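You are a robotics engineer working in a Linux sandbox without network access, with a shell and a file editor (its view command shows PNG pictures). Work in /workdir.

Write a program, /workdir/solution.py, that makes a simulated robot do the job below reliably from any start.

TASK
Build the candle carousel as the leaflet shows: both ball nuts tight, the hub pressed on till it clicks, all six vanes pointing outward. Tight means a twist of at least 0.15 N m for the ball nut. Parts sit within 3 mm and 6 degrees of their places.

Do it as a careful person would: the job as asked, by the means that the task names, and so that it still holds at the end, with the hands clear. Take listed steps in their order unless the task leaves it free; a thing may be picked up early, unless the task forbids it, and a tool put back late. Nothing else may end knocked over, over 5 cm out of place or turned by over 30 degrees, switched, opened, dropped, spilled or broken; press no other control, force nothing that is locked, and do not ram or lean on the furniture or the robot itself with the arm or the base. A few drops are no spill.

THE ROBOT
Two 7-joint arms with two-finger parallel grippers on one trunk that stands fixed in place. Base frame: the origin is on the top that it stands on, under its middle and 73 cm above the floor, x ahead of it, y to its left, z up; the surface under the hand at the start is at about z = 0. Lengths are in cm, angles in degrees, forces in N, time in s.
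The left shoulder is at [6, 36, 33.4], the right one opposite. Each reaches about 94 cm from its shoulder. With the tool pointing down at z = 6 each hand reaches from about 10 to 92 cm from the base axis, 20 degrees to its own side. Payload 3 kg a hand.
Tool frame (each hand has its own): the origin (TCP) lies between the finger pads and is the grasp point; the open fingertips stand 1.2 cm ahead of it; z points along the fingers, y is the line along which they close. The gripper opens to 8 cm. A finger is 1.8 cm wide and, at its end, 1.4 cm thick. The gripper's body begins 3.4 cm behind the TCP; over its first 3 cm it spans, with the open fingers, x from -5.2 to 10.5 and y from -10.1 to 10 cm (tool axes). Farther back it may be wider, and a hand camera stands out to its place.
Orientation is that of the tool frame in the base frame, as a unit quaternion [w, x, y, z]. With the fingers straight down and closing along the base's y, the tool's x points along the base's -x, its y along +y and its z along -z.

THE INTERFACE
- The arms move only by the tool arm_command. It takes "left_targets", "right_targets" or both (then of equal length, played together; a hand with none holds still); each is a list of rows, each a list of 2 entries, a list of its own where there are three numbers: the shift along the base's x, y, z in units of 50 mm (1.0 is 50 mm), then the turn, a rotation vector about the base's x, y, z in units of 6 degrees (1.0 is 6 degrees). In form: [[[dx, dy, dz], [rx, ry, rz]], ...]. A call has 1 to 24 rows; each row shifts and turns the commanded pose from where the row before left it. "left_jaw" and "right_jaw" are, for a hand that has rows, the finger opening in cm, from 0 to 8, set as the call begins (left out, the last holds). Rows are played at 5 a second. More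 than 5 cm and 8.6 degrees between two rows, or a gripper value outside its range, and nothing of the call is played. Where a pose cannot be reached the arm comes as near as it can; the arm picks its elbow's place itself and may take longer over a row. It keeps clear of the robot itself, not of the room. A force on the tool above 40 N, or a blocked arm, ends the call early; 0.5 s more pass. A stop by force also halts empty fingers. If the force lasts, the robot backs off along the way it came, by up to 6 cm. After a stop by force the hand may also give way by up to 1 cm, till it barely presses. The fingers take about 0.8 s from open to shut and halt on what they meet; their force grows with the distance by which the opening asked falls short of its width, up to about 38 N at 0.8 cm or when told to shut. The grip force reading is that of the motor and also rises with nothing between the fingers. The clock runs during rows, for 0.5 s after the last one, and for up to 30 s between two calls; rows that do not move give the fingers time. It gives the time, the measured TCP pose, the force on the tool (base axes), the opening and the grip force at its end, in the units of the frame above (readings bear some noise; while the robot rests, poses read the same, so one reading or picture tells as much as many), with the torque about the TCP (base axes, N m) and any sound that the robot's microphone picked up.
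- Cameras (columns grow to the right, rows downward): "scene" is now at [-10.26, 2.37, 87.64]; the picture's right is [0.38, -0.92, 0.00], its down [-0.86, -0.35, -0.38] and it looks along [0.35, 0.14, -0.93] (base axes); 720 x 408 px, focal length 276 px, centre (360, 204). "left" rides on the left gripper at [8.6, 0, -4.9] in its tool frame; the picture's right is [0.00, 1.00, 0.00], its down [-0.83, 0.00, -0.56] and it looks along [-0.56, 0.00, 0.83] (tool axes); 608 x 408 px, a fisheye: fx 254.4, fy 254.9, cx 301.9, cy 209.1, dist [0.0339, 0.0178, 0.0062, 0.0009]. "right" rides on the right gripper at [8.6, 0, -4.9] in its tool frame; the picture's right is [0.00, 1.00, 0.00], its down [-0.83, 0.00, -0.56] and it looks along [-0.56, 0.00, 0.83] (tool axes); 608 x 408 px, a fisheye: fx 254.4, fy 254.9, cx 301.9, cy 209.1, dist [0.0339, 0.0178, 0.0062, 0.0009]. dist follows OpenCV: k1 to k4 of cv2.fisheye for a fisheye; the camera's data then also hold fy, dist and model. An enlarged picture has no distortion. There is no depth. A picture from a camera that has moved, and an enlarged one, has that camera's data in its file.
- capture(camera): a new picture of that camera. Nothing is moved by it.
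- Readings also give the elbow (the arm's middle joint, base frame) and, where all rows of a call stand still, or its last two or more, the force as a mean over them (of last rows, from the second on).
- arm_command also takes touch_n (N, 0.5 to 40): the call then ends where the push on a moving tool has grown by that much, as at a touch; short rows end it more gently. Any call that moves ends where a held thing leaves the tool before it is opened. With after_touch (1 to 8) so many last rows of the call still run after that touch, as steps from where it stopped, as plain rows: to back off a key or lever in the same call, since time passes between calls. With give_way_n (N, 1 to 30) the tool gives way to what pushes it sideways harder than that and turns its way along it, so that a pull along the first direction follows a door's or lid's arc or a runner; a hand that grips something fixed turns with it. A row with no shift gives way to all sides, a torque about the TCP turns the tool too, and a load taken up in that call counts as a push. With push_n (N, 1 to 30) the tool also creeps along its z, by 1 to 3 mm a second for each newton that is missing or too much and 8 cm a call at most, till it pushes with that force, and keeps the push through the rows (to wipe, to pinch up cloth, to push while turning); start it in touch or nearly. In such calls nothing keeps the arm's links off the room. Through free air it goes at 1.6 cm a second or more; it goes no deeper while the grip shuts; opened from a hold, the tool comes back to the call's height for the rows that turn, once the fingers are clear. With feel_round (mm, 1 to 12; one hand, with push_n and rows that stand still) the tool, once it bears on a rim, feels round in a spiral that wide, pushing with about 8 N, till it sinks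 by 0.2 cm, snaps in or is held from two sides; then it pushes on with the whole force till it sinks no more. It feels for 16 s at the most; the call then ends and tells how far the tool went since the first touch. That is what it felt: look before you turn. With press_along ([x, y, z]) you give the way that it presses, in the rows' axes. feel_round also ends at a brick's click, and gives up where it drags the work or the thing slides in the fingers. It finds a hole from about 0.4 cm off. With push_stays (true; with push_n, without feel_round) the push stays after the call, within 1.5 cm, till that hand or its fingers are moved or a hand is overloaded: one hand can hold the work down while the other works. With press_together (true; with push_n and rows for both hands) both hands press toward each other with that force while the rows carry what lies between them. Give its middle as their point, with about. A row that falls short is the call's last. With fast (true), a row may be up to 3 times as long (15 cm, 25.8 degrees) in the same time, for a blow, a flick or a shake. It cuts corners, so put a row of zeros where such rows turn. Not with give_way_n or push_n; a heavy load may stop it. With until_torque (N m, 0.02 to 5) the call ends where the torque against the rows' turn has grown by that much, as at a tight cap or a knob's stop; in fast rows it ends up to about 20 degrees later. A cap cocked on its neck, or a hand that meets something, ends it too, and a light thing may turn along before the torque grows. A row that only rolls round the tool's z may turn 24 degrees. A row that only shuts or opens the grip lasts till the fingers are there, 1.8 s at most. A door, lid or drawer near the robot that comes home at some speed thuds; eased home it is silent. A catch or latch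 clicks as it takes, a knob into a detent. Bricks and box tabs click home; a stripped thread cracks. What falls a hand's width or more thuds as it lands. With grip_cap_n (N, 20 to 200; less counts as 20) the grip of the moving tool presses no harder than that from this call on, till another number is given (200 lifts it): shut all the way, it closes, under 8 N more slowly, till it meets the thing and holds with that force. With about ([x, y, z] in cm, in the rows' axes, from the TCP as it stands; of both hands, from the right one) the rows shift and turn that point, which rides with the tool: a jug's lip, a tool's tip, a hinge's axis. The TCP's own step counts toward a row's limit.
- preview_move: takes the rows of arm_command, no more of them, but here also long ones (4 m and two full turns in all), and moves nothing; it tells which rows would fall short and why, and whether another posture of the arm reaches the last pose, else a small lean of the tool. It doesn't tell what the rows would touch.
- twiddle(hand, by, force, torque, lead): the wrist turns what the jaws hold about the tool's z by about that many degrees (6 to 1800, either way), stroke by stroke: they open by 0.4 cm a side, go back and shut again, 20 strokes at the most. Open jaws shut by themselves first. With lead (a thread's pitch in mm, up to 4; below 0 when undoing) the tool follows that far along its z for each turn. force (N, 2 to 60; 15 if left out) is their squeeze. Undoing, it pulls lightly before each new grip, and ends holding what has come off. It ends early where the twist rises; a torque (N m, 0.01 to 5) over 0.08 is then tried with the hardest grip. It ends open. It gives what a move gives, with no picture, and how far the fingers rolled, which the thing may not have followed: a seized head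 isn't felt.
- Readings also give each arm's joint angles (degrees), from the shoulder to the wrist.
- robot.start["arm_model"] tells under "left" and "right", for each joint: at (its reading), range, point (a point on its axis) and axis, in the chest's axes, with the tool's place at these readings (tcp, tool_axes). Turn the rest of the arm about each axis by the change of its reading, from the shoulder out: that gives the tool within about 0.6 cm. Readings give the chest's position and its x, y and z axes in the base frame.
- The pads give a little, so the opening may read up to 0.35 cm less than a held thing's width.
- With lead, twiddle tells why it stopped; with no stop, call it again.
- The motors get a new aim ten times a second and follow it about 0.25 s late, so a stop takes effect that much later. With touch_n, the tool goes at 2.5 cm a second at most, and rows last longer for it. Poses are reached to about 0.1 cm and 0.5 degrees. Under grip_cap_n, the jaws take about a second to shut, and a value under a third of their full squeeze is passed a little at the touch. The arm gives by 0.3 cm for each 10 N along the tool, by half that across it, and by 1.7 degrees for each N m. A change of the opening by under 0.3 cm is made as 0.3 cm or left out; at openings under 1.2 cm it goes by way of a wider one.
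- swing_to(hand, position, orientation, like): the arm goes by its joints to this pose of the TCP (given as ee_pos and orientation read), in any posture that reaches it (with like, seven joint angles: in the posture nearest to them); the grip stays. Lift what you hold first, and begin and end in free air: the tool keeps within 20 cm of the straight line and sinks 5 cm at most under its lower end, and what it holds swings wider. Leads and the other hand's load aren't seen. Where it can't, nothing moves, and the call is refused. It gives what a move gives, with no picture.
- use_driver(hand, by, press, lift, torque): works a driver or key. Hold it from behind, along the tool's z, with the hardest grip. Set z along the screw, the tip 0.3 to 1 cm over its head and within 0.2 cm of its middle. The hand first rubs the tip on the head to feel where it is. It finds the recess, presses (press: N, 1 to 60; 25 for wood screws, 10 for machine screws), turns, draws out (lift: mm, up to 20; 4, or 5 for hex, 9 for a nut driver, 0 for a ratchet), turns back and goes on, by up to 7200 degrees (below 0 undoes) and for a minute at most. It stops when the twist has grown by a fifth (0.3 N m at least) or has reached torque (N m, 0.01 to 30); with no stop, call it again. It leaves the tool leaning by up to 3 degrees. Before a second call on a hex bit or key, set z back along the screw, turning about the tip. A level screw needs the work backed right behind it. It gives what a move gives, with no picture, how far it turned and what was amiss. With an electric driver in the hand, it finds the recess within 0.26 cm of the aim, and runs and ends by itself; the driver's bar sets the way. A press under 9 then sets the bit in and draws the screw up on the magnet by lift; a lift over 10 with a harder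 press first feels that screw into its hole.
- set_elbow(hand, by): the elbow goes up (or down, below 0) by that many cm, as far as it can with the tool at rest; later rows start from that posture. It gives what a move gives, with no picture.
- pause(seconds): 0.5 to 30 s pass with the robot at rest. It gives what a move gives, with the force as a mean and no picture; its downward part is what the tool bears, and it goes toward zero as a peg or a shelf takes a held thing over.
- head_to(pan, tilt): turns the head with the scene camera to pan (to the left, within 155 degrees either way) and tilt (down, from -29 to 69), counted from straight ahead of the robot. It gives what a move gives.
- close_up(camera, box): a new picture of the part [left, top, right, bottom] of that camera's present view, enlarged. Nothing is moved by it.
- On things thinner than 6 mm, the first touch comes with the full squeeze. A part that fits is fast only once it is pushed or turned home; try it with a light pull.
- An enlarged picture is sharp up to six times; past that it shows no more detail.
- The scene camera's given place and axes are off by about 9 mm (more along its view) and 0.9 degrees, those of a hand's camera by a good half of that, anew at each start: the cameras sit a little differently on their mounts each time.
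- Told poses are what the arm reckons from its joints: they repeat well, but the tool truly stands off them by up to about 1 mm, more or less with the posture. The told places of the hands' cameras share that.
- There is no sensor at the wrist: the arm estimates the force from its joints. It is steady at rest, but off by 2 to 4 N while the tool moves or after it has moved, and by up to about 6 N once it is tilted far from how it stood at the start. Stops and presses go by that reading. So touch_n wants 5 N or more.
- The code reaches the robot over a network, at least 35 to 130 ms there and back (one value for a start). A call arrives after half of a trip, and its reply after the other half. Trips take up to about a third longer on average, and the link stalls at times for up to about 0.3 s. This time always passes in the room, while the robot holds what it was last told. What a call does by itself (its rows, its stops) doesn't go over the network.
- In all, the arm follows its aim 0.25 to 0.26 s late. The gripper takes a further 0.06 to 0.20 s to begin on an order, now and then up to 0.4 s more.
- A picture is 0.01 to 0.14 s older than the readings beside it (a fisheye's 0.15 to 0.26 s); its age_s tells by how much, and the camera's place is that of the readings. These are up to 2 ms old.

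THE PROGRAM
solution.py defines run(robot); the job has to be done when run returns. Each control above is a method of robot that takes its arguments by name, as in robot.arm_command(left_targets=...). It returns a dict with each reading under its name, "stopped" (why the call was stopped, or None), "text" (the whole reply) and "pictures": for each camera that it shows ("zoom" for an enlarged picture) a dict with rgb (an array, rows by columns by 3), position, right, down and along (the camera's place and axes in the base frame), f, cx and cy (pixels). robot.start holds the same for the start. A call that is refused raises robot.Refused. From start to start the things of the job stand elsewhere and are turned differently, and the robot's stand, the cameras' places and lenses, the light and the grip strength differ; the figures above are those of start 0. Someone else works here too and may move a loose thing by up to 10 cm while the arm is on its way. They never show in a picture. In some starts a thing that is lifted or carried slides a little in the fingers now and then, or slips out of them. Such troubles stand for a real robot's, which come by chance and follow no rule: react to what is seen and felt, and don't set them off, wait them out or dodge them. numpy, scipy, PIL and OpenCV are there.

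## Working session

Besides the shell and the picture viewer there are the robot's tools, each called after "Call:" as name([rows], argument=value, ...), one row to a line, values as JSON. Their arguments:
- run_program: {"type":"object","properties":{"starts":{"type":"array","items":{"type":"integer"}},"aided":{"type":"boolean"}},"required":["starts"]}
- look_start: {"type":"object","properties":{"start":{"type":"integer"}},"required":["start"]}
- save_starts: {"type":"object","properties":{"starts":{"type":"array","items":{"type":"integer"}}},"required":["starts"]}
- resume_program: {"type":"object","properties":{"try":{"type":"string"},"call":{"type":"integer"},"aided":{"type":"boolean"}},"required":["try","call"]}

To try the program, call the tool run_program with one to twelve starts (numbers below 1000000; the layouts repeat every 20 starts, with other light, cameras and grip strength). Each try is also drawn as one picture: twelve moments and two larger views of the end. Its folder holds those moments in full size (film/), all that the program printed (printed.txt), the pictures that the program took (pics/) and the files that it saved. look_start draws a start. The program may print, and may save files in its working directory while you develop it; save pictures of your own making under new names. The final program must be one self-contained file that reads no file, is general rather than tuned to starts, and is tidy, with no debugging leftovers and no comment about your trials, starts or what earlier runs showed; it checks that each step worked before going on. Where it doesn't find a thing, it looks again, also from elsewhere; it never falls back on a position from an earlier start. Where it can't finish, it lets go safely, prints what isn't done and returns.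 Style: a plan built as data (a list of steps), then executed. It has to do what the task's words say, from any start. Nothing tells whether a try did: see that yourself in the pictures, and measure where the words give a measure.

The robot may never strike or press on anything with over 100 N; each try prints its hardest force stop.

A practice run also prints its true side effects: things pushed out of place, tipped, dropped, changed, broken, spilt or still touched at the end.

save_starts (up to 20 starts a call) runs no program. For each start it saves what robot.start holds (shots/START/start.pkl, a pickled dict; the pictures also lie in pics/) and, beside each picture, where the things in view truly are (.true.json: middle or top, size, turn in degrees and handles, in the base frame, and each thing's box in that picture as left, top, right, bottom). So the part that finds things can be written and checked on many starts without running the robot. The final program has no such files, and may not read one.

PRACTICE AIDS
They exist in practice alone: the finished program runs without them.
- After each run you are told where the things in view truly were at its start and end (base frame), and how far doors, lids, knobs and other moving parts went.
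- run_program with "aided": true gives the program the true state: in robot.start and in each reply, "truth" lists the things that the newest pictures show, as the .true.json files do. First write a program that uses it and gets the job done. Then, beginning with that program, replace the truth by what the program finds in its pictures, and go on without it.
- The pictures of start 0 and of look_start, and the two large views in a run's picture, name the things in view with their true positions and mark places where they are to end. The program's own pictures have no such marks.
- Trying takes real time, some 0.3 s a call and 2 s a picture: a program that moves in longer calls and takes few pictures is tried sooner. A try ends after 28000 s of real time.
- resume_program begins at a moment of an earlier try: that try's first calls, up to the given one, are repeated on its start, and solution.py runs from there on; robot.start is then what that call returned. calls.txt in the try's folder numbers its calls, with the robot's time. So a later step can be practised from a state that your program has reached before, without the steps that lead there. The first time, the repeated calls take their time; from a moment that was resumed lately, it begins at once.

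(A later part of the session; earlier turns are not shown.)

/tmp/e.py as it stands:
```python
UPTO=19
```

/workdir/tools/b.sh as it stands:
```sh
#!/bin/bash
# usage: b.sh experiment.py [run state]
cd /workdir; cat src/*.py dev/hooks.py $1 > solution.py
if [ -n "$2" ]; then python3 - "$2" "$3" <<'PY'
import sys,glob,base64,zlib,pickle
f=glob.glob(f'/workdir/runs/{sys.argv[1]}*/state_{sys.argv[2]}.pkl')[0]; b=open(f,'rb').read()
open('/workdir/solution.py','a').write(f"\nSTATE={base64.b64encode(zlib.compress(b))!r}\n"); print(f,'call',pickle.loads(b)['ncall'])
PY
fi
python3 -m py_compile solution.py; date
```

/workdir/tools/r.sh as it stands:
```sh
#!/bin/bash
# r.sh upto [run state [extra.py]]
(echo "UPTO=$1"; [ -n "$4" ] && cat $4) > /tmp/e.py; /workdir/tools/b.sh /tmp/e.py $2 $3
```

```bash
cd /workdir && tools/r.sh 19 && cp -r src backup/src_051 && python3 -c "import ast;ast.parse(open('solution.py').read())"
```

```text
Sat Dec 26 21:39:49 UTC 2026
```

Call:
run_program(starts=[80,81,83,84,85,88,90,94,96,97,98,99])

```text
start 80: the program ran to its end; ended at 1556 s after 953 calls; force stops 1, the hardest at 40 N; side effects: none; picture: runs/051_start80/film.png
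truly, at the start (base frame, cm): carousel foot middle [33.6, 14.2, 7.4], turned -93.0 degrees; tall tealight middle [16.7, 0.8, 1.0], turned -102.0 degrees; tall tealight middle [25.9, -2.5, 1.0], turned -90.0 degrees; tall tealight middle [10.5, -2.3, 1.0], turned -79.0 degrees; tall tealight middle [10.3, -18.3, 1.0], turned -78.0 degrees; turntable with spindle middle [42.5, -3.0, 9.3], turned -90.0 degrees; turned tree middle [39.0, -12.7, 3.5], turned -90.0 degrees; turned pillar middle [33.5, 0.3, 5.3], turned -96.0 degrees; turned tree middle [39.0, -18.3, 3.5], turned -90.0 degrees; turned pillar middle [35.1, -6.2, 5.3], turned -86.0 degrees; cross beam middle [42.3, 43.7, 0.5], turned -83.0 degrees; wooden vane middle [24.5, 49.9, 1.9], turned -90.0 degrees; wooden vane middle [29.7, 49.9, 1.9], turned -90.0 degrees; wooden vane middle [34.9, 49.9, 1.9], turned -90.0 degrees; wooden vane middle [24.5, 35.9, 1.9], turned -90.0 degrees; wooden vane middle [29.7, 35.9, 1.9], turned -90.0 degrees
truly, at the end (base frame, cm): carousel foot middle [36.3, 13.5, 7.4], turned -114.0 degrees; tall tealight middle [40.2, 7.0, 2.2], turned -66.0 degrees; tall tealight middle [43.8, 15.0, 2.2], turned -100.0 degrees; tall tealight middle [28.9, 12.1, 2.2], turned 17.0 degrees; tall tealight middle [32.4, 20.1, 2.2], turned 33.0 degrees; turntable with spindle middle [36.3, 13.5, 9.5], turned -114.0 degrees; turned tree middle [39.0, 12.4, 5.7], turned -145.0 degrees; turned pillar middle [33.2, 6.3, 7.2], turned -97.0 degrees; turned tree middle [33.7, 14.7, 5.7], turned 97.0 degrees; turned pillar middle [39.4, 20.7, 7.2], turned -125.0 degrees; cross beam middle [36.3, 13.5, 13.0], turned 66.0 degrees; wooden vane middle [31.5, 10.1, 19.0], turned -144.0 degrees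; wooden vane middle [36.9, 7.7, 19.0], turned -84.0 degrees; wooden vane middle [30.9, 15.9, 19.0], turned 156.0 degrees; wooden vane middle [35.7, 19.4, 19.0], turned 96.0 degrees; wooden vane middle [41.7, 11.1, 19.0], turned -24.0 degrees
the carousel is built

start 81: the program ran to its end; ended at 1492 s after 966 calls; force stops 0; side effects: none; picture: runs/051_start81/film.png
truly, at the start (base frame, cm): carousel foot middle [33.8, 7.9, 7.4], turned -90.0 degrees; tall tealight middle [23.4, -10.8, 1.0], turned -93.0 degrees; tall tealight middle [32.9, -6.7, 1.0], turned -74.0 degrees; tall tealight middle [12.3, -15.3, 1.0], turned -89.0 degrees; tall tealight middle [22.5, -18.0, 1.0], turned -129.0 degrees; turntable with spindle middle [42.5, -13.0, 9.3], turned -90.0 degrees; turned tree middle [39.0, -22.7, 3.5], turned -90.0 degrees; turned pillar middle [20.3, -4.5, 5.3], turned -81.0 degrees; turned tree middle [39.0, -28.3, 3.5], turned -90.0 degrees; turned pillar middle [32.5, -14.0, 5.3], turned -58.0 degrees; cross beam middle [43.4, 36.3, 1.1], turned -70.0 degrees; wooden vane middle [24.5, 39.9, 1.9], turned -90.0 degrees; wooden vane middle [29.7, 39.9, 1.9], turned -90.0 degrees; wooden vane middle [34.9, 39.9, 1.9], turned -90.0 degrees; wooden vane middle [24.5, 25.9, 1.9], turned -90.0 degrees; wooden vane middle [29.7, 25.9, 1.9], turned -90.0 degrees
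truly, at the end (base frame, cm): carousel foot middle [33.9, 7.9, 7.4], turned -91.0 degrees; tall tealight middle [27.6, 3.5, 2.2], turned -63.0 degrees; tall tealight middle [40.2, 12.2, 2.2], turned -14.0 degrees; tall tealight middle [27.7, 12.3, 2.2], turned -180.0 degrees; tall tealight middle [40.2, 3.4, 2.2], turned -101.0 degrees; turntable with spindle middle [33.9, 7.9, 9.5], turned 90.0 degrees; turned tree middle [31.0, 7.8, 5.7], turned 120.0 degrees; turned pillar middle [33.8, 0.1, 7.2], turned -82.0 degrees; turned tree middle [36.8, 7.9, 5.7], turned -93.0 degrees; turned pillar middle [34.0, 15.7, 7.2], turned -61.0 degrees; cross beam middle [33.9, 7.8, 13.0], turned 89.0 degrees; wooden vane middle [39.5, 9.6, 19.0], turned 17.0 degrees; wooden vane middle [35.3, 13.6, 19.0], turned 76.0 degrees; wooden vane middle [38.2, 3.9, 19.0], turned -43.0 degrees; wooden vane middle [32.6, 2.1, 19.0], turned -103.0 degrees; wooden vane middle [29.6, 11.9, 19.0], turned 137.0 degrees
the hub sits askew in the fingers; trying again
the hub sits askew in the fingers; trying again
the vane did not come up; trying again
the carousel is built

start 83: the program ran to its end; ended at 1443 s after 924 calls; force stops 0; side effects: none; picture: runs/051_start83/film.png
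truly, at the start (base frame, cm): carousel foot middle [31.6, 5.5, 7.4], turned -97.0 degrees; tall tealight middle [21.8, -10.1, 1.0], turned -84.0 degrees; tall tealight middle [15.1, -13.7, 1.0], turned -111.0 degrees; tall tealight middle [17.4, -22.4, 1.0], turned -119.0 degrees; tall tealight middle [22.1, -30.4, 1.0], turned -79.0 degrees; turntable with spindle middle [42.5, -13.0, 9.3], turned -90.0 degrees; turned tree middle [39.0, -22.7, 3.5], turned -90.0 degrees; turned pillar middle [33.6, -10.8, 5.3], turned -100.0 degrees; turned tree middle [39.0, -28.3, 3.5], turned -90.0 degrees; turned pillar middle [28.9, -15.9, 5.3], turned -77.0 degrees; cross beam middle [42.0, 30.3, 0.5], turned -82.0 degrees; wooden vane middle [24.5, 39.9, 1.9], turned -90.0 degrees; wooden vane middle [29.7, 39.9, 1.9], turned -90.0 degrees; wooden vane middle [34.9, 39.9, 1.9], turned -90.0 degrees; wooden vane middle [24.5, 25.9, 1.9], turned -90.0 degrees; wooden vane middle [29.7, 25.9, 1.9], turned -90.0 degrees
truly, at the end (base frame, cm): carousel foot middle [32.0, 5.7, 7.4], turned -98.0 degrees; tall tealight middle [25.3, 2.1, 2.2], turned -92.0 degrees; tall tealight middle [38.9, 9.1, 2.2], turned 1.0 degrees; tall tealight middle [37.7, 0.5, 2.2], turned -127.0 degrees; tall tealight middle [26.5, 10.9, 2.2], turned 108.0 degrees; turntable with spindle middle [32.0, 5.7, 9.5], turned -96.0 degrees; turned tree middle [29.2, 6.0, 5.7], turned 99.0 degrees; turned pillar middle [30.9, -2.1, 7.2], turned -109.0 degrees; turned tree middle [35.0, 5.4, 5.7], turned -80.0 degrees; turned pillar middle [33.1, 13.4, 7.2], turned -97.0 degrees; cross beam middle [32.1, 5.7, 13.0], turned 82.0 degrees; wooden vane middle [37.9, 5.1, 19.0], turned -6.0 degrees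; wooden vane middle [35.5, 10.4, 19.0], turned 54.0 degrees; wooden vane middle [34.5, 0.3, 19.0], turned -66.0 degrees; wooden vane middle [28.6, 0.9, 19.0], turned -126.0 degrees; wooden vane middle [29.6, 11.0, 19.0], turned 114.0 degrees
the beam has not stayed in its seat; trying again
the carousel is built

start 84: the program ran to its end; ended at 1494 s after 962 calls; force stops 0; side effects: none; picture: runs/051_start84/film.png
truly, at the start (base frame, cm): carousel foot middle [29.2, 5.4, 7.4], turned -104.0 degrees; tall tealight middle [22.5, -11.4, 1.0], turned -55.0 degrees; tall tealight middle [10.1, -8.3, 1.0], turned -94.0 degrees; tall tealight middle [12.0, -18.5, 1.0], turned -65.0 degrees; tall tealight middle [24.1, -33.6, 1.0], turned -84.0 degrees; turntable with spindle middle [42.5, -13.0, 9.3], turned -90.0 degrees; turned tree middle [39.0, -22.7, 3.5], turned -90.0 degrees; turned pillar middle [31.8, -11.3, 5.3], turned -81.0 degrees; turned tree middle [39.0, -28.3, 3.5], turned -90.0 degrees; turned pillar middle [29.5, -19.1, 5.3], turned -79.0 degrees; cross beam middle [43.2, 31.5, 1.1], turned -106.0 degrees; wooden vane middle [24.5, 39.9, 1.9], turned -90.0 degrees; wooden vane middle [29.7, 39.9, 1.9], turned -90.0 degrees; wooden vane middle [34.9, 39.9, 1.9], turned -90.0 degrees; wooden vane middle [24.5, 25.9, 1.9], turned -90.0 degrees; wooden vane middle [29.7, 25.9, 1.9], turned -90.0 degrees
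truly, at the end (base frame, cm): carousel foot middle [29.1, 5.6, 7.4], turned -106.0 degrees; tall tealight middle [21.9, 3.0, 2.2], turned -71.0 degrees; tall tealight middle [33.9, -0.4, 2.2], turned -20.0 degrees; tall tealight middle [36.4, 8.0, 2.2], turned -126.0 degrees; tall tealight middle [24.3, 11.5, 2.2], turned 40.0 degrees; turntable with spindle middle [29.1, 5.5, 9.5], turned -100.0 degrees; turned tree middle [31.9, 5.0, 5.7], turned -115.0 degrees; turned pillar middle [27.0, -2.0, 7.2], turned -77.0 degrees; turned tree middle [26.3, 6.0, 5.7], turned 48.0 degrees; turned pillar middle [31.2, 13.1, 7.2], turned -105.0 degrees; cross beam middle [29.1, 5.5, 13.0], turned -106.0 degrees; wooden vane middle [34.9, 4.4, 19.0], turned -11.0 degrees; wooden vane middle [33.0, 10.0, 19.0], turned 49.0 degrees; wooden vane middle [31.0, 0.0, 19.0], turned -71.0 degrees; wooden vane middle [25.2, 1.1, 19.0], turned -131.0 degrees; wooden vane middle [27.2, 11.1, 19.0], turned 109.0 degrees
the tree has slipped out of the fingers; trying again
the beam sits askew in the fingers; trying again
the carousel is built

start 85: the program ran to its end; ended at 1486 s after 920 calls; force stops 0; side effects: none; picture: runs/051_start85/film.png
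truly, at the start (base frame, cm): carousel foot middle [29.8, 5.8, 7.4], turned -83.0 degrees; tall tealight middle [12.9, -7.3, 1.0], turned -109.0 degrees; tall tealight middle [25.6, -10.2, 1.0], turned -68.0 degrees; tall tealight middle [16.5, -20.8, 1.0], turned -99.0 degrees; tall tealight middle [23.0, -19.7, 1.0], turned -69.0 degrees; turntable with spindle middle [42.5, -13.0, 9.3], turned -90.0 degrees; turned tree middle [39.0, -22.7, 3.5], turned -90.0 degrees; turned pillar middle [30.9, -12.6, 5.3], turned -90.0 degrees; turned tree middle [39.0, -28.3, 3.5], turned -90.0 degrees; turned pillar middle [29.9, -19.3, 5.3], turned -114.0 degrees; cross beam middle [45.8, 24.6, 1.5], turned -91.0 degrees; wooden vane middle [24.5, 39.9, 1.9], turned -90.0 degrees; wooden vane middle [29.7, 39.9, 1.9], turned -90.0 degrees; wooden vane middle [34.9, 39.9, 1.9], turned -90.0 degrees; wooden vane middle [24.5, 25.9, 1.9], turned -90.0 degrees; wooden vane middle [29.7, 25.9, 1.9], turned -90.0 degrees
truly, at the end (base frame, cm): carousel foot middle [29.6, 5.9, 7.4], turned -84.0 degrees; tall tealight middle [35.3, 10.8, 2.2], turned -118.0 degrees; tall tealight middle [22.9, 9.6, 2.2], turned 43.0 degrees; tall tealight middle [36.2, 2.0, 2.2], turned -140.0 degrees; tall tealight middle [23.8, 0.9, 2.2], turned -108.0 degrees; turntable with spindle middle [29.5, 5.9, 9.5], turned -81.0 degrees; turned tree middle [26.7, 5.4, 5.7], turned 99.0 degrees; turned pillar middle [30.3, -2.0, 7.2], turned -70.0 degrees; turned tree middle [32.3, 6.3, 5.7], turned -49.0 degrees; turned pillar middle [28.8, 13.7, 7.2], turned -69.0 degrees; cross beam middle [29.5, 5.9, 13.0], turned -85.0 degrees; wooden vane middle [23.7, 5.0, 19.0], turned -171.0 degrees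; wooden vane middle [25.8, 10.5, 19.0], turned 129.0 degrees; wooden vane middle [35.4, 6.7, 19.0], turned 9.0 degrees; wooden vane middle [33.2, 1.2, 19.0], turned -51.0 degrees; wooden vane middle [31.7, 11.3, 19.0], turned 69.0 degrees
the tealight is not where it was; trying again
the carousel is built

start 88: the program ran to its end; ended at 1518 s after 1008 calls; force stops 0; side effects: none; picture: runs/051_start88/film.png
truly, at the start (base frame, cm): carousel foot middle [34.4, 18.1, 7.4], turned -86.0 degrees; tall tealight middle [17.6, 1.7, 1.0], turned -72.0 degrees; tall tealight middle [19.7, -8.6, 1.0], turned -84.0 degrees; tall tealight middle [13.3, -4.6, 1.0], turned -71.0 degrees; tall tealight middle [14.3, -16.1, 1.0], turned -56.0 degrees; turntable with spindle middle [42.5, -3.0, 9.3], turned -90.0 degrees; turned tree middle [39.0, -12.7, 3.5], turned -90.0 degrees; turned pillar middle [29.7, -0.4, 5.3], turned -63.0 degrees; turned tree middle [39.0, -18.3, 3.5], turned -90.0 degrees; turned pillar middle [29.6, -9.1, 5.3], turned -59.0 degrees; cross beam middle [43.0, 40.5, 0.5], turned -96.0 degrees; wooden vane middle [24.5, 49.9, 1.9], turned -90.0 degrees; wooden vane middle [29.7, 49.9, 1.9], turned -90.0 degrees; wooden vane middle [34.9, 49.9, 1.9], turned -90.0 degrees; wooden vane middle [24.5, 35.9, 1.9], turned -90.0 degrees; wooden vane middle [29.7, 35.9, 1.9], turned -90.0 degrees
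truly, at the end (base frame, cm): carousel foot middle [37.4, 17.9, 7.4], turned -106.0 degrees; tall tealight middle [44.7, 20.3, 2.2], turned -43.0 degrees; tall tealight middle [42.3, 12.0, 2.2], turned -86.0 degrees; tall tealight middle [30.2, 15.4, 2.2], turned -87.0 degrees; tall tealight middle [32.7, 23.8, 2.2], turned 78.0 degrees; turntable with spindle middle [37.4, 17.9, 9.5], turned -94.0 degrees; turned tree middle [34.6, 18.0, 5.7], turned 57.0 degrees; turned pillar middle [35.4, 10.3, 7.2], turned -81.0 degrees; turned tree middle [40.3, 17.7, 5.7], turned -124.0 degrees; turned pillar middle [39.6, 25.3, 7.2], turned -118.0 degrees; cross beam middle [37.5, 17.9, 13.0], turned -106.0 degrees; wooden vane middle [40.1, 12.6, 19.0], turned -63.0 degrees; wooden vane middle [43.3, 17.5, 19.0], turned -3.0 degrees; wooden vane middle [34.2, 12.9, 19.0], turned -123.0 degrees; wooden vane middle [31.6, 18.2, 19.0], turned 177.0 degrees; wooden vane middle [40.7, 22.8, 19.0], turned 57.0 degrees
the arm fell short; trying again
the beam has not stayed in its seat; trying again
the hub has slipped out of the fingers; trying again
the vane sits askew in the fingers; trying again
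the carousel is built

start 90: the program ran to its end; ended at 1455 s after 934 calls; force stops 0; side effects: none; picture: runs/051_start90/film.png
truly, at the start (base frame, cm): carousel foot middle [30.9, 6.0, 7.4], turned -78.0 degrees; tall tealight middle [19.4, -11.9, 1.0], turned -81.0 degrees; tall tealight middle [19.1, -18.5, 1.0], turned -74.0 degrees; tall tealight middle [26.4, -18.1, 1.0], turned -87.0 degrees; tall tealight middle [32.6, -35.8, 1.0], turned -84.0 degrees; turntable with spindle middle [42.5, -13.0, 9.3], turned -90.0 degrees; turned tree middle [39.0, -22.7, 3.5], turned -90.0 degrees; turned pillar middle [31.2, -9.7, 5.3], turned -76.0 degrees; turned tree middle [39.0, -28.3, 3.5], turned -90.0 degrees; turned pillar middle [31.6, -18.8, 5.3], turned -101.0 degrees; cross beam middle [43.6, 30.2, 1.1], turned -71.0 degrees; wooden vane middle [24.5, 39.9, 1.9], turned -90.0 degrees; wooden vane middle [29.7, 39.9, 1.9], turned -90.0 degrees; wooden vane middle [34.9, 39.9, 1.9], turned -90.0 degrees; wooden vane middle [24.5, 25.9, 1.9], turned -90.0 degrees; wooden vane middle [29.7, 25.9, 1.9], turned -90.0 degrees
truly, at the end (base frame, cm): carousel foot middle [31.1, 5.9, 7.4], turned -79.0 degrees; tall tealight middle [38.1, 2.8, 2.2], turned -26.0 degrees; tall tealight middle [36.3, 11.4, 2.2], turned -63.0 degrees; tall tealight middle [24.2, 9.0, 2.2], turned -31.0 degrees; tall tealight middle [25.8, 0.3, 2.2], turned -28.0 degrees; turntable with spindle middle [31.1, 5.9, 9.5], turned -77.0 degrees; turned tree middle [28.3, 5.3, 5.7], turned 87.0 degrees; turned pillar middle [32.6, -1.7, 7.2], turned -80.0 degrees; turned tree middle [33.9, 6.5, 5.7], turned -62.0 degrees; turned pillar middle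 [29.6, 13.5, 7.2], turned -78.0 degrees; cross beam middle [31.1, 5.9, 13.0], turned -79.0 degrees; wooden vane middle [25.3, 4.7, 19.0], turned -168.0 degrees; wooden vane middle [27.2, 10.3, 19.0], turned 132.0 degrees; wooden vane middle [36.9, 7.1, 19.0], turned 12.0 degrees; wooden vane middle [35.0, 1.5, 19.0], turned -48.0 degrees; wooden vane middle [32.9, 11.5, 19.0], turned 72.0 degrees
the beam sits askew in the fingers; trying again
the carousel is built

start 94: the program ran to its end; ended at 1520 s after 976 calls; force stops 0; side effects: none; picture: runs/051_start94/film.png
truly, at the start (base frame, cm): carousel foot middle [34.9, 14.1, 7.4], turned -93.0 degrees; tall tealight middle [12.1, 6.0, 1.0], turned -77.0 degrees; tall tealight middle [19.9, 0.5, 1.0], turned -57.0 degrees; tall tealight middle [21.8, -10.1, 1.0], turned -94.0 degrees; tall tealight middle [18.8, -22.6, 1.0], turned -110.0 degrees; turntable with spindle middle [42.5, -3.0, 9.3], turned -90.0 degrees; turned tree middle [39.0, -12.7, 3.5], turned -90.0 degrees; turned pillar middle [29.5, -2.0, 5.3], turned -81.0 degrees; turned tree middle [39.0, -18.3, 3.5], turned -90.0 degrees; turned pillar middle [28.5, -8.1, 5.3], turned -105.0 degrees; cross beam middle [42.4, 43.7, 0.5], turned -93.0 degrees; wooden vane middle [24.5, 49.9, 1.9], turned -90.0 degrees; wooden vane middle [29.7, 49.9, 1.9], turned -90.0 degrees; wooden vane middle [34.9, 49.9, 1.9], turned -90.0 degrees; wooden vane middle [24.5, 35.9, 1.9], turned -90.0 degrees; wooden vane middle [29.7, 35.9, 1.9], turned -90.0 degrees
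truly, at the end (base frame, cm): carousel foot middle [36.5, 13.9, 7.4], turned -104.0 degrees; tall tealight middle [31.5, 19.7, 2.2], turned -165.0 degrees; tall tealight middle [43.6, 16.7, 2.2], turned -25.0 degrees; tall tealight middle [29.4, 11.2, 2.2], turned -152.0 degrees; tall tealight middle [41.6, 8.2, 2.2], turned -78.0 degrees; turntable with spindle middle [36.5, 14.0, 9.5], turned 78.0 degrees; turned tree middle [33.7, 14.6, 5.7], turned 138.0 degrees; turned pillar middle [34.7, 6.4, 7.2], turned -80.0 degrees; turned tree middle [39.3, 13.4, 5.7], turned 18.0 degrees; turned pillar middle [38.3, 21.6, 7.2], turned -164.0 degrees; cross beam middle [36.5, 14.0, 13.0], turned 76.0 degrees; wooden vane middle [32.6, 9.5, 19.0], turned -131.0 degrees; wooden vane middle [38.4, 8.4, 19.0], turned -71.0 degrees; wooden vane middle [30.7, 15.1, 19.0], turned 169.0 degrees; wooden vane middle [34.7, 19.6, 19.0], turned 108.0 degrees; wooden vane middle [42.3, 12.8, 19.0], turned -11.0 degrees
the carousel is built

start 96: the program ran to its end; ended at 1423 s after 933 calls; force stops 0; side effects: none; picture: runs/051_start96/film.png
truly, at the start (base frame, cm): carousel foot middle [28.7, 6.2, 7.4], turned -95.0 degrees; tall tealight middle [18.2, -11.1, 1.0], turned -114.0 degrees; tall tealight middle [25.2, -18.1, 1.0], turned -119.0 degrees; tall tealight middle [25.3, -25.8, 1.0], turned -92.0 degrees; tall tealight middle [17.0, -25.8, 1.0], turned -55.0 degrees; turntable with spindle middle [42.5, -13.0, 9.3], turned -90.0 degrees; turned tree middle [39.0, -22.7, 3.5], turned -90.0 degrees; turned pillar middle [31.0, -10.0, 5.3], turned -63.0 degrees; turned tree middle [39.0, -28.3, 3.5], turned -90.0 degrees; turned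 pillar middle [31.3, -17.8, 5.3], turned -112.0 degrees; cross beam middle [44.4, 25.3, 1.2], turned -102.0 degrees; wooden vane middle [24.5, 39.9, 1.9], turned -90.0 degrees; wooden vane middle [29.7, 39.9, 1.9], turned -90.0 degrees; wooden vane middle [34.9, 39.9, 1.9], turned -90.0 degrees; wooden vane middle [24.5, 25.9, 1.9], turned -90.0 degrees; wooden vane middle [29.7, 25.9, 1.9], turned -90.0 degrees
truly, at the end (base frame, cm): carousel foot middle [28.7, 6.1, 7.4], turned -95.0 degrees; tall tealight middle [22.1, 2.2, 2.2], turned -90.0 degrees; tall tealight middle [34.6, 1.2, 2.2], turned -94.0 degrees; tall tealight middle [35.3, 10.0, 2.2], turned -97.0 degrees; tall tealight middle [22.8, 11.0, 2.2], turned 136.0 degrees; turntable with spindle middle [28.7, 6.1, 9.5], turned -95.0 degrees; turned tree middle [25.9, 6.4, 5.7], turned 144.0 degrees; turned pillar middle [28.1, -1.7, 7.2], turned -38.0 degrees; turned tree middle [31.6, 5.8, 5.7], turned -21.0 degrees; turned pillar middle [29.3, 13.9, 7.2], turned -56.0 degrees; cross beam middle [28.7, 6.2, 13.0], turned 85.0 degrees; wooden vane middle [26.3, 11.5, 19.0], turned 114.0 degrees; wooden vane middle [34.6, 5.5, 19.0], turned -6.0 degrees; wooden vane middle [32.2, 10.9, 19.0], turned 54.0 degrees; wooden vane middle [31.1, 0.7, 19.0], turned -66.0 degrees; wooden vane middle [22.8, 6.7, 19.0], turned 174.0 degrees
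the beam sits askew in the fingers; trying again
the left arm strays from its way; trying again
the carousel is built

start 97: the program ran to its end; ended at 1511 s after 962 calls; force stops 0; side effects: none; picture: runs/051_start97/film.png
truly, at the start (base frame, cm): carousel foot middle [36.4, 6.5, 7.4], turned -88.0 degrees; tall tealight middle [16.5, -10.8, 1.0], turned -68.0 degrees; tall tealight middle [22.9, -10.4, 1.0], turned -105.0 degrees; tall tealight middle [16.1, -18.9, 1.0], turned -55.0 degrees; tall tealight middle [35.1, -37.0, 1.0], turned -90.0 degrees; turntable with spindle middle [42.5, -13.0, 9.3], turned -90.0 degrees; turned tree middle [39.0, -22.7, 3.5], turned -90.0 degrees; turned pillar middle [28.5, -10.4, 5.3], turned -75.0 degrees; turned tree middle [39.0, -28.3, 3.5], turned -90.0 degrees; turned pillar middle [30.1, -19.7, 5.3], turned -73.0 degrees; cross beam middle [44.7, 36.9, 1.1], turned -108.0 degrees; wooden vane middle [24.5, 39.9, 1.9], turned -90.0 degrees; wooden vane middle [29.7, 39.9, 1.9], turned -90.0 degrees; wooden vane middle [34.9, 39.9, 1.9], turned -90.0 degrees; wooden vane middle [24.5, 25.9, 1.9], turned -90.0 degrees; wooden vane middle [29.7, 25.9, 1.9], turned -90.0 degrees
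truly, at the end (base frame, cm): carousel foot middle [36.4, 7.2, 7.4], turned -90.0 degrees; tall tealight middle [42.7, 11.7, 2.2], turned 52.0 degrees; tall tealight middle [30.2, 2.9, 2.2], turned -135.0 degrees; tall tealight middle [30.3, 11.6, 2.2], turned 20.0 degrees; tall tealight middle [42.7, 2.8, 2.2], turned -15.0 degrees; turntable with spindle middle [36.4, 7.2, 9.5], turned 99.0 degrees; turned tree middle [33.6, 6.8, 5.7], turned 92.0 degrees; turned pillar middle [36.5, -0.6, 7.2], turned -88.0 degrees; turned tree middle [39.3, 7.7, 5.7], turned -80.0 degrees; turned pillar middle [36.5, 15.0, 7.2], turned -90.0 degrees; cross beam middle [36.5, 7.2, 13.0], turned 90.0 degrees; wooden vane middle [40.2, 2.7, 19.0], turned -50.0 degrees; wooden vane middle [32.7, 11.8, 19.0], turned 130.0 degrees; wooden vane middle [42.3, 8.3, 19.0], turned 10.0 degrees; wooden vane middle [38.5, 12.8, 19.0], turned 70.0 degrees; wooden vane middle [30.6, 6.2, 19.0], turned -170.0 degrees
the beam sits askew in the fingers; trying again
the carousel is built

start 98: the program ran to its end; ended at 1510 s after 995 calls; force stops 0; side effects: none; picture: runs/051_start98/film.png
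truly, at the start (base frame, cm): carousel foot middle [33.3, 13.9, 7.4], turned -90.0 degrees; tall tealight middle [17.8, 3.2, 1.0], turned -52.0 degrees; tall tealight middle [20.9, -6.1, 1.0], turned -65.0 degrees; tall tealight middle [24.5, -13.8, 1.0], turned -113.0 degrees; tall tealight middle [16.3, -20.8, 1.0], turned -118.0 degrees; turntable with spindle middle [42.5, -3.0, 9.3], turned -90.0 degrees; turned tree middle [39.0, -12.7, 3.5], turned -90.0 degrees; turned pillar middle [30.2, -1.7, 5.3], turned -80.0 degrees; turned tree middle [39.0, -18.3, 3.5], turned -90.0 degrees; turned pillar middle [29.4, -6.2, 5.3], turned -92.0 degrees; cross beam middle [42.5, 44.8, 0.5], turned -75.0 degrees; wooden vane middle [24.5, 49.9, 1.9], turned -90.0 degrees; wooden vane middle [29.7, 49.9, 1.9], turned -90.0 degrees; wooden vane middle [34.9, 49.9, 1.9], turned -90.0 degrees; wooden vane middle [24.5, 35.9, 1.9], turned -90.0 degrees; wooden vane middle [29.7, 35.9, 1.9], turned -90.0 degrees
truly, at the end (base frame, cm): carousel foot middle [35.9, 13.3, 7.4], turned -113.0 degrees; tall tealight middle [39.9, 6.8, 2.2], turned -59.0 degrees; tall tealight middle [43.5, 14.9, 2.2], turned -88.0 degrees; tall tealight middle [28.4, 11.7, 2.2], turned -121.0 degrees; tall tealight middle [31.9, 19.8, 2.2], turned -171.0 degrees; turntable with spindle middle [36.0, 13.3, 9.5], turned -112.0 degrees; turned tree middle [33.3, 14.4, 5.7], turned 128.0 degrees; turned pillar middle [32.9, 6.1, 7.2], turned -89.0 degrees; turned tree middle [38.7, 12.2, 5.7], turned -113.0 degrees; turned pillar middle [39.0, 20.5, 7.2], turned -128.0 degrees; cross beam middle [36.0, 13.3, 13.0], turned 67.0 degrees; wooden vane middle [31.3, 9.7, 19.0], turned -142.0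 degrees; wooden vane middle [36.8, 7.5, 19.0], turned -82.0 degrees; wooden vane middle [30.5, 15.5, 19.0], turned 158.0 degrees; wooden vane middle [35.2, 19.2, 19.0], turned 98.0 degrees; wooden vane middle [41.4, 11.1, 19.0], turned -22.0 degrees
the left hand met something; trying again
the carousel is built

start 99: the program ran to its end; ended at 1476 s after 947 calls; force stops 0; side effects: none; picture: runs/051_start99/film.png
truly, at the start (base frame, cm): carousel foot middle [36.8, 5.1, 7.4], turned -99.0 degrees; tall tealight middle [19.6, -8.5, 1.0], turned -94.0 degrees; tall tealight middle [25.3, -16.5, 1.0], turned -79.0 degrees; tall tealight middle [25.5, -23.7, 1.0], turned -117.0 degrees; tall tealight middle [16.4, -21.9, 1.0], turned -52.0 degrees; turntable with spindle middle [42.5, -13.0, 9.3], turned -90.0 degrees; turned tree middle [39.0, -22.7, 3.5], turned -90.0 degrees; turned pillar middle [20.2, -2.6, 5.3], turned -99.0 degrees; turned tree middle [39.0, -28.3, 3.5], turned -90.0 degrees; turned pillar middle [32.1, -13.3, 5.3], turned -122.0 degrees; cross beam middle [48.9, 35.9, 1.7], turned -101.0 degrees; wooden vane middle [24.5, 39.9, 1.9], turned -90.0 degrees; wooden vane middle [29.7, 39.9, 1.9], turned -90.0 degrees; wooden vane middle [34.9, 39.9, 1.9], turned -90.0 degrees; wooden vane middle [24.5, 25.9, 1.9], turned -90.0 degrees; wooden vane middle [29.7, 25.9, 1.9], turned -90.0 degrees
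truly, at the end (base frame, cm): carousel foot middle [36.8, 5.0, 7.4], turned -99.0 degrees; tall tealight middle [31.4, 10.4, 2.2], turned -148.0 degrees; tall tealight middle [30.0, 1.7, 2.2], turned -73.0 degrees; tall tealight middle [43.7, 8.3, 2.2], turned -51.0 degrees; tall tealight middle [42.3, -0.3, 2.2], turned -46.0 degrees; turntable with spindle middle [36.8, 5.1, 9.5], turned 79.0 degrees; turned tree middle [34.0, 5.6, 5.7], turned -175.0 degrees; turned pillar middle [35.5, -2.7, 7.2], turned -128.0 degrees; turned tree middle [39.6, 4.5, 5.7], turned -56.0 degrees; turned pillar middle [38.1, 12.7, 7.2], turned -158.0 degrees; cross beam middle [36.8, 5.1, 13.0], turned 81.0 degrees; wooden vane middle [42.6, 3.9, 19.0], turned -11.0 degrees; wooden vane middle [38.7, -0.5, 19.0], turned -71.0 degrees; wooden vane middle [40.7, 9.5, 19.0], turned 49.0 degrees; wooden vane middle [32.9, 0.6, 19.0], turned -131.0 degrees; wooden vane middle [34.9, 10.7, 19.0], turned 109.0 degrees
the ball nut is not where it was; trying again
the carousel is built
```

```bash
cd /workdir; for s in 80 81 83 84 85 88 90 94 96 97 98 99; do echo "$s $(grep -c REFUSED runs/051_start$s/log.txt) $(grep TURNS runs/051_start$s/log.txt | tr '\n' ' ') $(grep -o "heard[^']*" runs/051_start$s/log.txt | cut -c1-50 | tr '\n' '|')"; done; grep -n "40 N\|above 40\|exceed" runs/051_start80/log.txt | cut -c1-220; ls runs/051_start80/film | head -20
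```

```text
80 4 TURNS right 6.09 TURNS left 6.2  heard: snap|
81 6 TURNS right 6.04 TURNS left 6.41  heard: snap|
83 4 TURNS right 6.12 TURNS left 6.14  heard: snap|
84 2 TURNS right 6.18 TURNS left 6.31  heard: snap|
85 3 TURNS right 6.06 TURNS left 6.25  heard: snap|
88 6 TURNS right 6.16 TURNS left 6.08  heard: thud|heard: snap|
90 5 TURNS right 6.14 TURNS left 6.26  heard: snap|
94 5 TURNS right 6.15 TURNS left 6.39  heard: snap|
96 4 TURNS right 6.12 TURNS left 6.29  heard: snap|
97 3 TURNS right 6.05 TURNS left 6.27  heard: snap|
98 9 TURNS right 6.11 TURNS left 6.36  heard: snap|
99 0 TURNS right 6.27 TURNS left 6.14  heard: snap|
755:  #690 arm_c l 9 {'touch_n': 34} t 1126.3 [36.41 13.51 18.43] F [-0.3 -0.8  0.9] g 5.72 in row 9 (left hand): the force on the tool passed its limit at 40 N (th ['heard: snap'] 
00_0s.png
01_40s.png
02_99s.png
03_143s.png
04_260s.png
05_359s.png
06_566s.png
07_778s.png
08_958s.png
09_1122s.png
10_1384s.png
11_1556s.png
```

View /workdir/runs/051_start88/film.png

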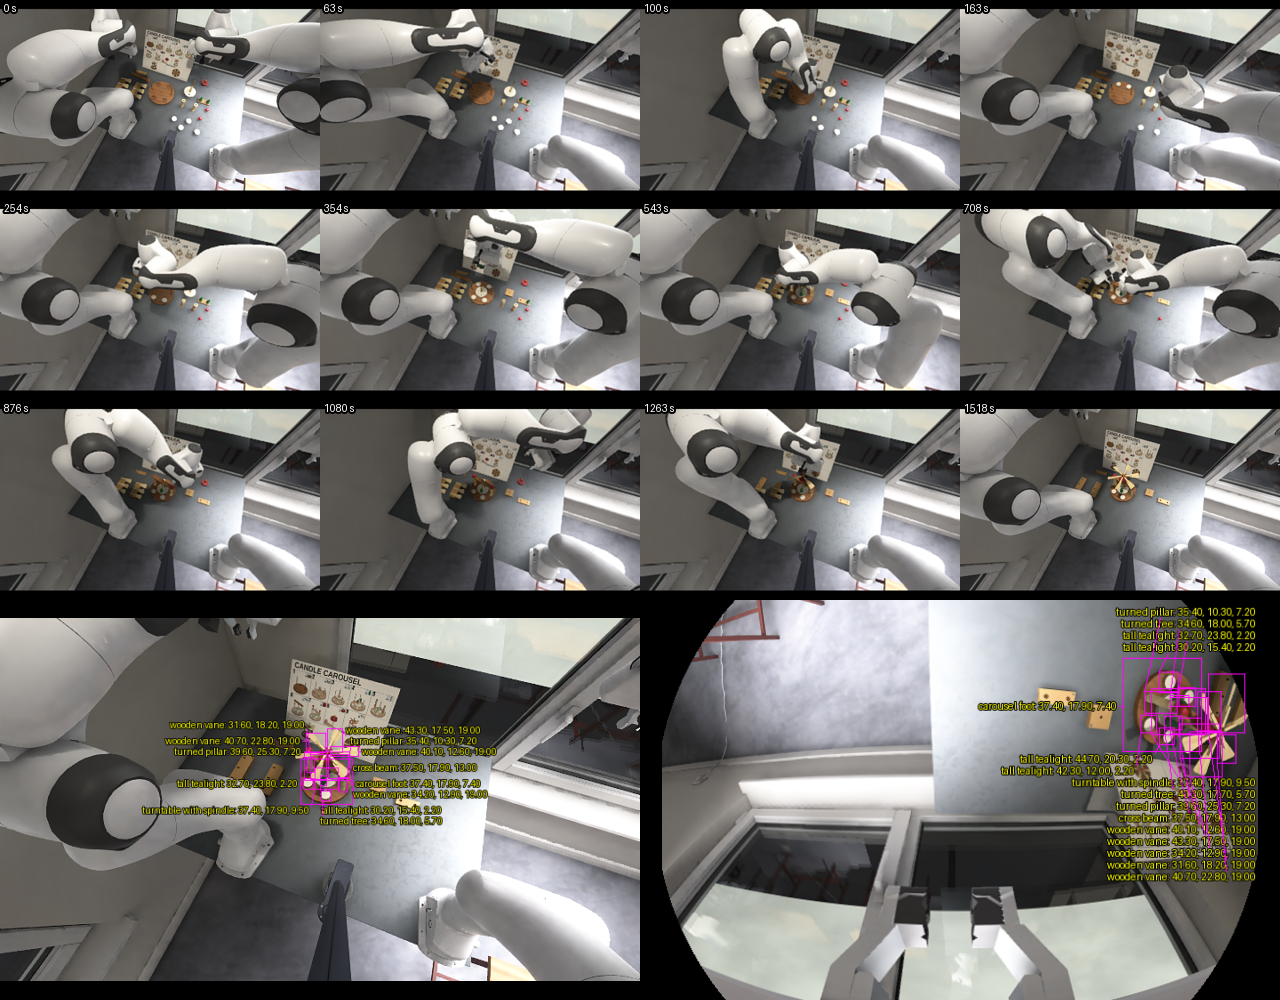

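```bash
cd /workdir && ctx(){ n=$(grep -n "TROUBLE $2" runs/051_start$1/log.txt | sed -n "${5:-1}p" | cut -d: -f1); echo "== $1 $2"; sed -n "$((n-$3)),$((n+$4))p" runs/051_start$1/log.txt | grep -v "^SAID\|^STATE" | sed "s/'press_along': \[0, 0, -1\]//; s/arm_c //" | cut -c1-170; }; ctx 83 "the beam has not" 16 10; ctx 88 "the beam has not" 12 10; ctx 88 "the arm fell" 12 6
```

```text
== 83 the beam has not
  #391 l 4 {'touch_n': 10} t 582.5 [31.32  1.49 17.64] F [1.8 1.7 3.2] g 2.69   
  fit beam [76] m 0.86 [31.87  5.69 16.08] d [-0.01  0.04 -0.02] [-0.2  0.   0.1] lean 0.21
  fit beam [76] m 0.83 [31.85  5.52 16.07] d [-0.03 -0.13 -0.02] [0.2 0.  0. ] lean 0.48
  #393 l 1 {'touch_n': 10} t 583.5 [31.37  1.39 17.64] F [1.9 1.3 2.9] g 2.69   
  #394 l 4 {'touch_n': 10} t 584.9 [31.35  1.42 16.73] F [0.1 1.3 2. ] g 2.69   
  fit beam [77] m 0.75 [31.93  5.6  15.16] d [ 0.01 -0.    0.01] [ 0.2  0.  -0. ] lean 0.4
  fit beam [77] m 0.75 [31.93  5.6  15.16] d [ 0.01 -0.    0.02] [ 0.2  0.  -0. ] lean 0.38
  #396 l 3  t 586.4 [31.38  1.4  16.45] F [-0.7  0.9  0.4] g 2.69   
  #397 l 8 {'touch_n': 7} t 588.6 [31.35  1.43 15.69] F [-1.3  0.4 -0.2] g 2.69   
  #398 l 5 {'touch_n': 10} t 590.2 [31.39  1.45 14.67] F [-1.6  0.3  2.5] g 2.69   
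  #399 l 8 {'touch_n': 10} t 592.8 [31.39  1.43 14.14] F [-0.9  1.7  1.4] g 2.69 in row 8 (left hand): the force on the tool changed by as much as was as  
  #400 l 2 {'left_jaw': 3.5999999999999996} t 594.0 [31.39  1.44 14.14] F [-0.6  2.7  0.3] g 3.6   
  #401 l 5  t 595.6 [31.36  1.45 17.65] F [-0.1  0.9 -0.5] g 3.6   
  fit beam [78] m 0.56 [31.93  5.51 12.66] d [ 0.   -0.09  0.21] [ 0.8 -0.2 -0.1] lean 0.81
  fit beam [78] m 0.76 [31.98  5.72 12.96] d [ 0.06  0.12 -0.88] [ 3.2 -3.3 -0. ] lean 4.54
TROUBLE the beam has not stayed in its seat
  #404 l 2 {'left_jaw': 4.199999999999999} t 598.7 [31.36  1.45 17.64] F [ 0.   0.8 -0.6] g 4.2   
  #406 l 1  t 599.6 [31.35  1.38 19.58] F [-0.7  1.4 -0.2] g 4.2   
  fit ? [79] m 0.85 [31.84  5.66 -0.  ] d [-0.07  0.06 -0.  ] [0.  0.1 0.4] lean 0.07
  fit foot [79] m 0.74 [31.82  5.66 -0.14] d [-0.03  0.01 -0.13] [-0.   0.   0.2] lean 0.03
  fit beam [80] m 0.53 [31.78  5.49 12.35] d [-0.04 -0.18 -0.01] [ 0.8 -0.2  0.1] lean 0.84
  fit beam [80] m 0.82 [31.93  5.71 12.99] d [ 0.11  0.04 -0.77] [ 3.8 -0.7 -0.5] lean 3.84
  #409 l 2  t 601.9 [31.49  1.58 17.9 ] F [-0.7  1.3  1.1] g 4.2   
  #410 l 9 {'touch_n': 8} t 604.3 [31.52  1.48 14.57] F [0.2 0.5 1.5] g 4.2   
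  #411 l 2 {'left_jaw': 0.0} t 605.7 [31.51  1.47 14.57] F [-0.4  0.4  1.4] g 2.69   
== 88 the beam has not
  fit beam [81] m 0.66 [34.44 18.11 15.1 ] d [0.   0.   0.01] [ 0.1 -0.   0. ] lean 0.35
  fit beam [81] m 0.66 [34.44 18.11 15.1 ] d [0.   0.01 0.02] [ 0.1 -0.1  0.1] lean 0.4
  #411 l 3  t 590.5 [34.87 13.   16.45] F [-1.  0.  1.] g 2.72   
  #412 l 3  t 591.7 [34.76 12.98 16.42] F [-0.6  0.6  0.5] g 2.72   
  #413 l 9 {'touch_n': 7} t 594.1 [34.73 12.98 15.5 ] F [0.4 0.5 0.6] g 2.72   
  #414 l 4 {'touch_n': 10} t 595.4 [34.84 13.   14.65] F [-2.2 -0.1  1.4] g 2.72   
  #415 l 9 {'touch_n': 10} t 598.2 [34.82 12.96 14.06] F [1.1 0.4 1.1] g 2.72 in row 9 (left hand): the force on the tool changed by as much as was as  
  #416 l 2 {'left_jaw': 3.5999999999999996} t 599.4 [34.82 12.96 14.06] F [0.5 0.7 0.1] g 3.61   
  #417 l 5  t 600.9 [34.8  12.99 17.58] F [-0.2 -0.8 -0.2] g 3.61   
  fit beam [82] m 0.51 [34.46 18.05 12.4 ] d [-0.06  0.01  0.02] [0.6 0.1 0.5] lean 0.41
  fit beam [82] m 0.58 [34.58 18.1  12.99] d [ 0.05  0.05 -0.8 ] [ 2.3 -0.9  0.1] lean 2.27
TROUBLE the beam has not stayed in its seat
  #420 l 2 {'left_jaw': 4.199999999999999} t 604.0 [34.8  12.99 17.57] F [-0.1 -0.7 -0.2] g 4.21   
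  #422 l 1  t 604.9 [34.8  13.03 19.51] F [-0.2 -0.1  0.4] g 4.21   
  fit ? [83] m 0.78 [34.49 18.09 -0.08] d [-0.02  0.08 -0.08] [ 0.   0.1 -0. ] lean 0.09
  fit foot [83] m 0.63 [34.48 18.12 -0.14] d [-0.02  0.02 -0.06] [-0.1 -0.   0.3] lean 0.03
  fit beam [84] m 0.54 [34.53 18.17 12.44] d [0.05 0.04 0.08] [0.6 0.1 0.1] lean 0.54
  fit beam [84] m 0.87 [34.58 18.13 12.9 ] d [ 0.11  0.   -0.86] [ 3.7  1.  -0.3] lean 3.78
  #425 l 2  t 607.2 [34.87 13.05 17.84] F [-0.6  0.1  1. ] g 4.21   
  #426 l 9 {'touch_n': 8} t 609.5 [34.88 13.11 14.39] F [-1.2 -0.6  0.8] g 4.21   
  #427 l 2 {'left_jaw': 0.0} t 610.7 [34.88 13.11 14.38] F [-1.1 -0.9  1. ] g 2.72   
== 88 the arm fell
  fit ? [49] m 0.9 [34.36 18.    0.53] d [ 0.03 -0.    0.03] [-0.2 -0.7 12.8] lean 0.88
  #235 r 3 {'touch_n': 10} t 339.8 [39.71 18.23  8.24] F [-2.2 -1.5 -2.3] g 2.37  ['right hand out of reach, approached as far as the arm can: row 1 (row 1: the arm is st
  #236 r 8 {'touch_n': 10} t 341.0 [39.23 18.08  8.02] F [-1.5 -2.2 -0.9] g 2.37  ['right hand out of reach, approached as far as the arm can: row 2 (row 2: the arm is st
  fit tree [50] m 0.74 [39.03 17.95  5.23] d [ 0.   -0.    0.01] [-0.1 -0.1  0. ] lean 1.0
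  fit tree [50] m 0.75 [39.03 17.95  5.25] d [ 0.   -0.01  0.03] [-0.1 -0.2  0. ] lean 1.09
  fit ? [50, 49] m 0.91 [34.37 18.    0.51] d [ 0.01  0.01 -0.02] [0.  0.1 0.1] lean 0.79
  #238 r 5  t 342.3 [38.97 18.12  7.94] F [-1.9 -1.2 -3.1] g 2.37  ['right hand out of reach, approached as far as the arm can: row 1 (row 1: the arm is stretched; short 
  #239 r 4  t 343.1 [38.82 18.04  7.85] F [ 0.1 -2.  -2.9] g 2.37  ['right hand out of reach, approached as far as the arm can: row 1 (row 1: the arm is stretched; short 
  #240 r 4  t 343.9 [38.6  18.12  7.77] F [-0.5 -0.5 -2.4] g 2.37  ['right hand out of reach, approached as far as the arm can: row 1 (row 1: the arm is stretched; short 
  #241 r 4  t 344.6 [38.39 18.06  7.67] F [-0.6 -1.3 -1.6] g 2.37  ['right hand out of reach, approached as far as the arm can: row 1 (row 1: the arm is stretched; short 
  #242 r 3  t 345.4 [38.3  18.01  7.68] F [-0.8 -3.1 -3.2] g 2.37  ['right hand out of reach, approached as far as the arm can: row 1 (row 1: the arm is stretched; short 
TROUBLE the arm fell short
  #245 r 1  t 347.8 [38.29 18.    9.58] F [-1.8 -2.7 -3.8] g 2.37   
  #247 r 7  t 349.9 [38.24 18.04 21.99] F [-0.2 -0.8 -5.2] g 2.37   
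  #248 swing r 0  t 351.7 [34.48 21.03 28.9 ] F [ 0.2 -0.8 -3.6] g 2.37   
  #249 swing r 0  t 353.3 [32.94 17.89 35.38] F [-0.8  0.5 -3.8] g 2.37   
  #252 swing r 0  t 356.6 [29.15  8.83 33.78] F [ 1.   1.7 -1.7] g 2.37   
```

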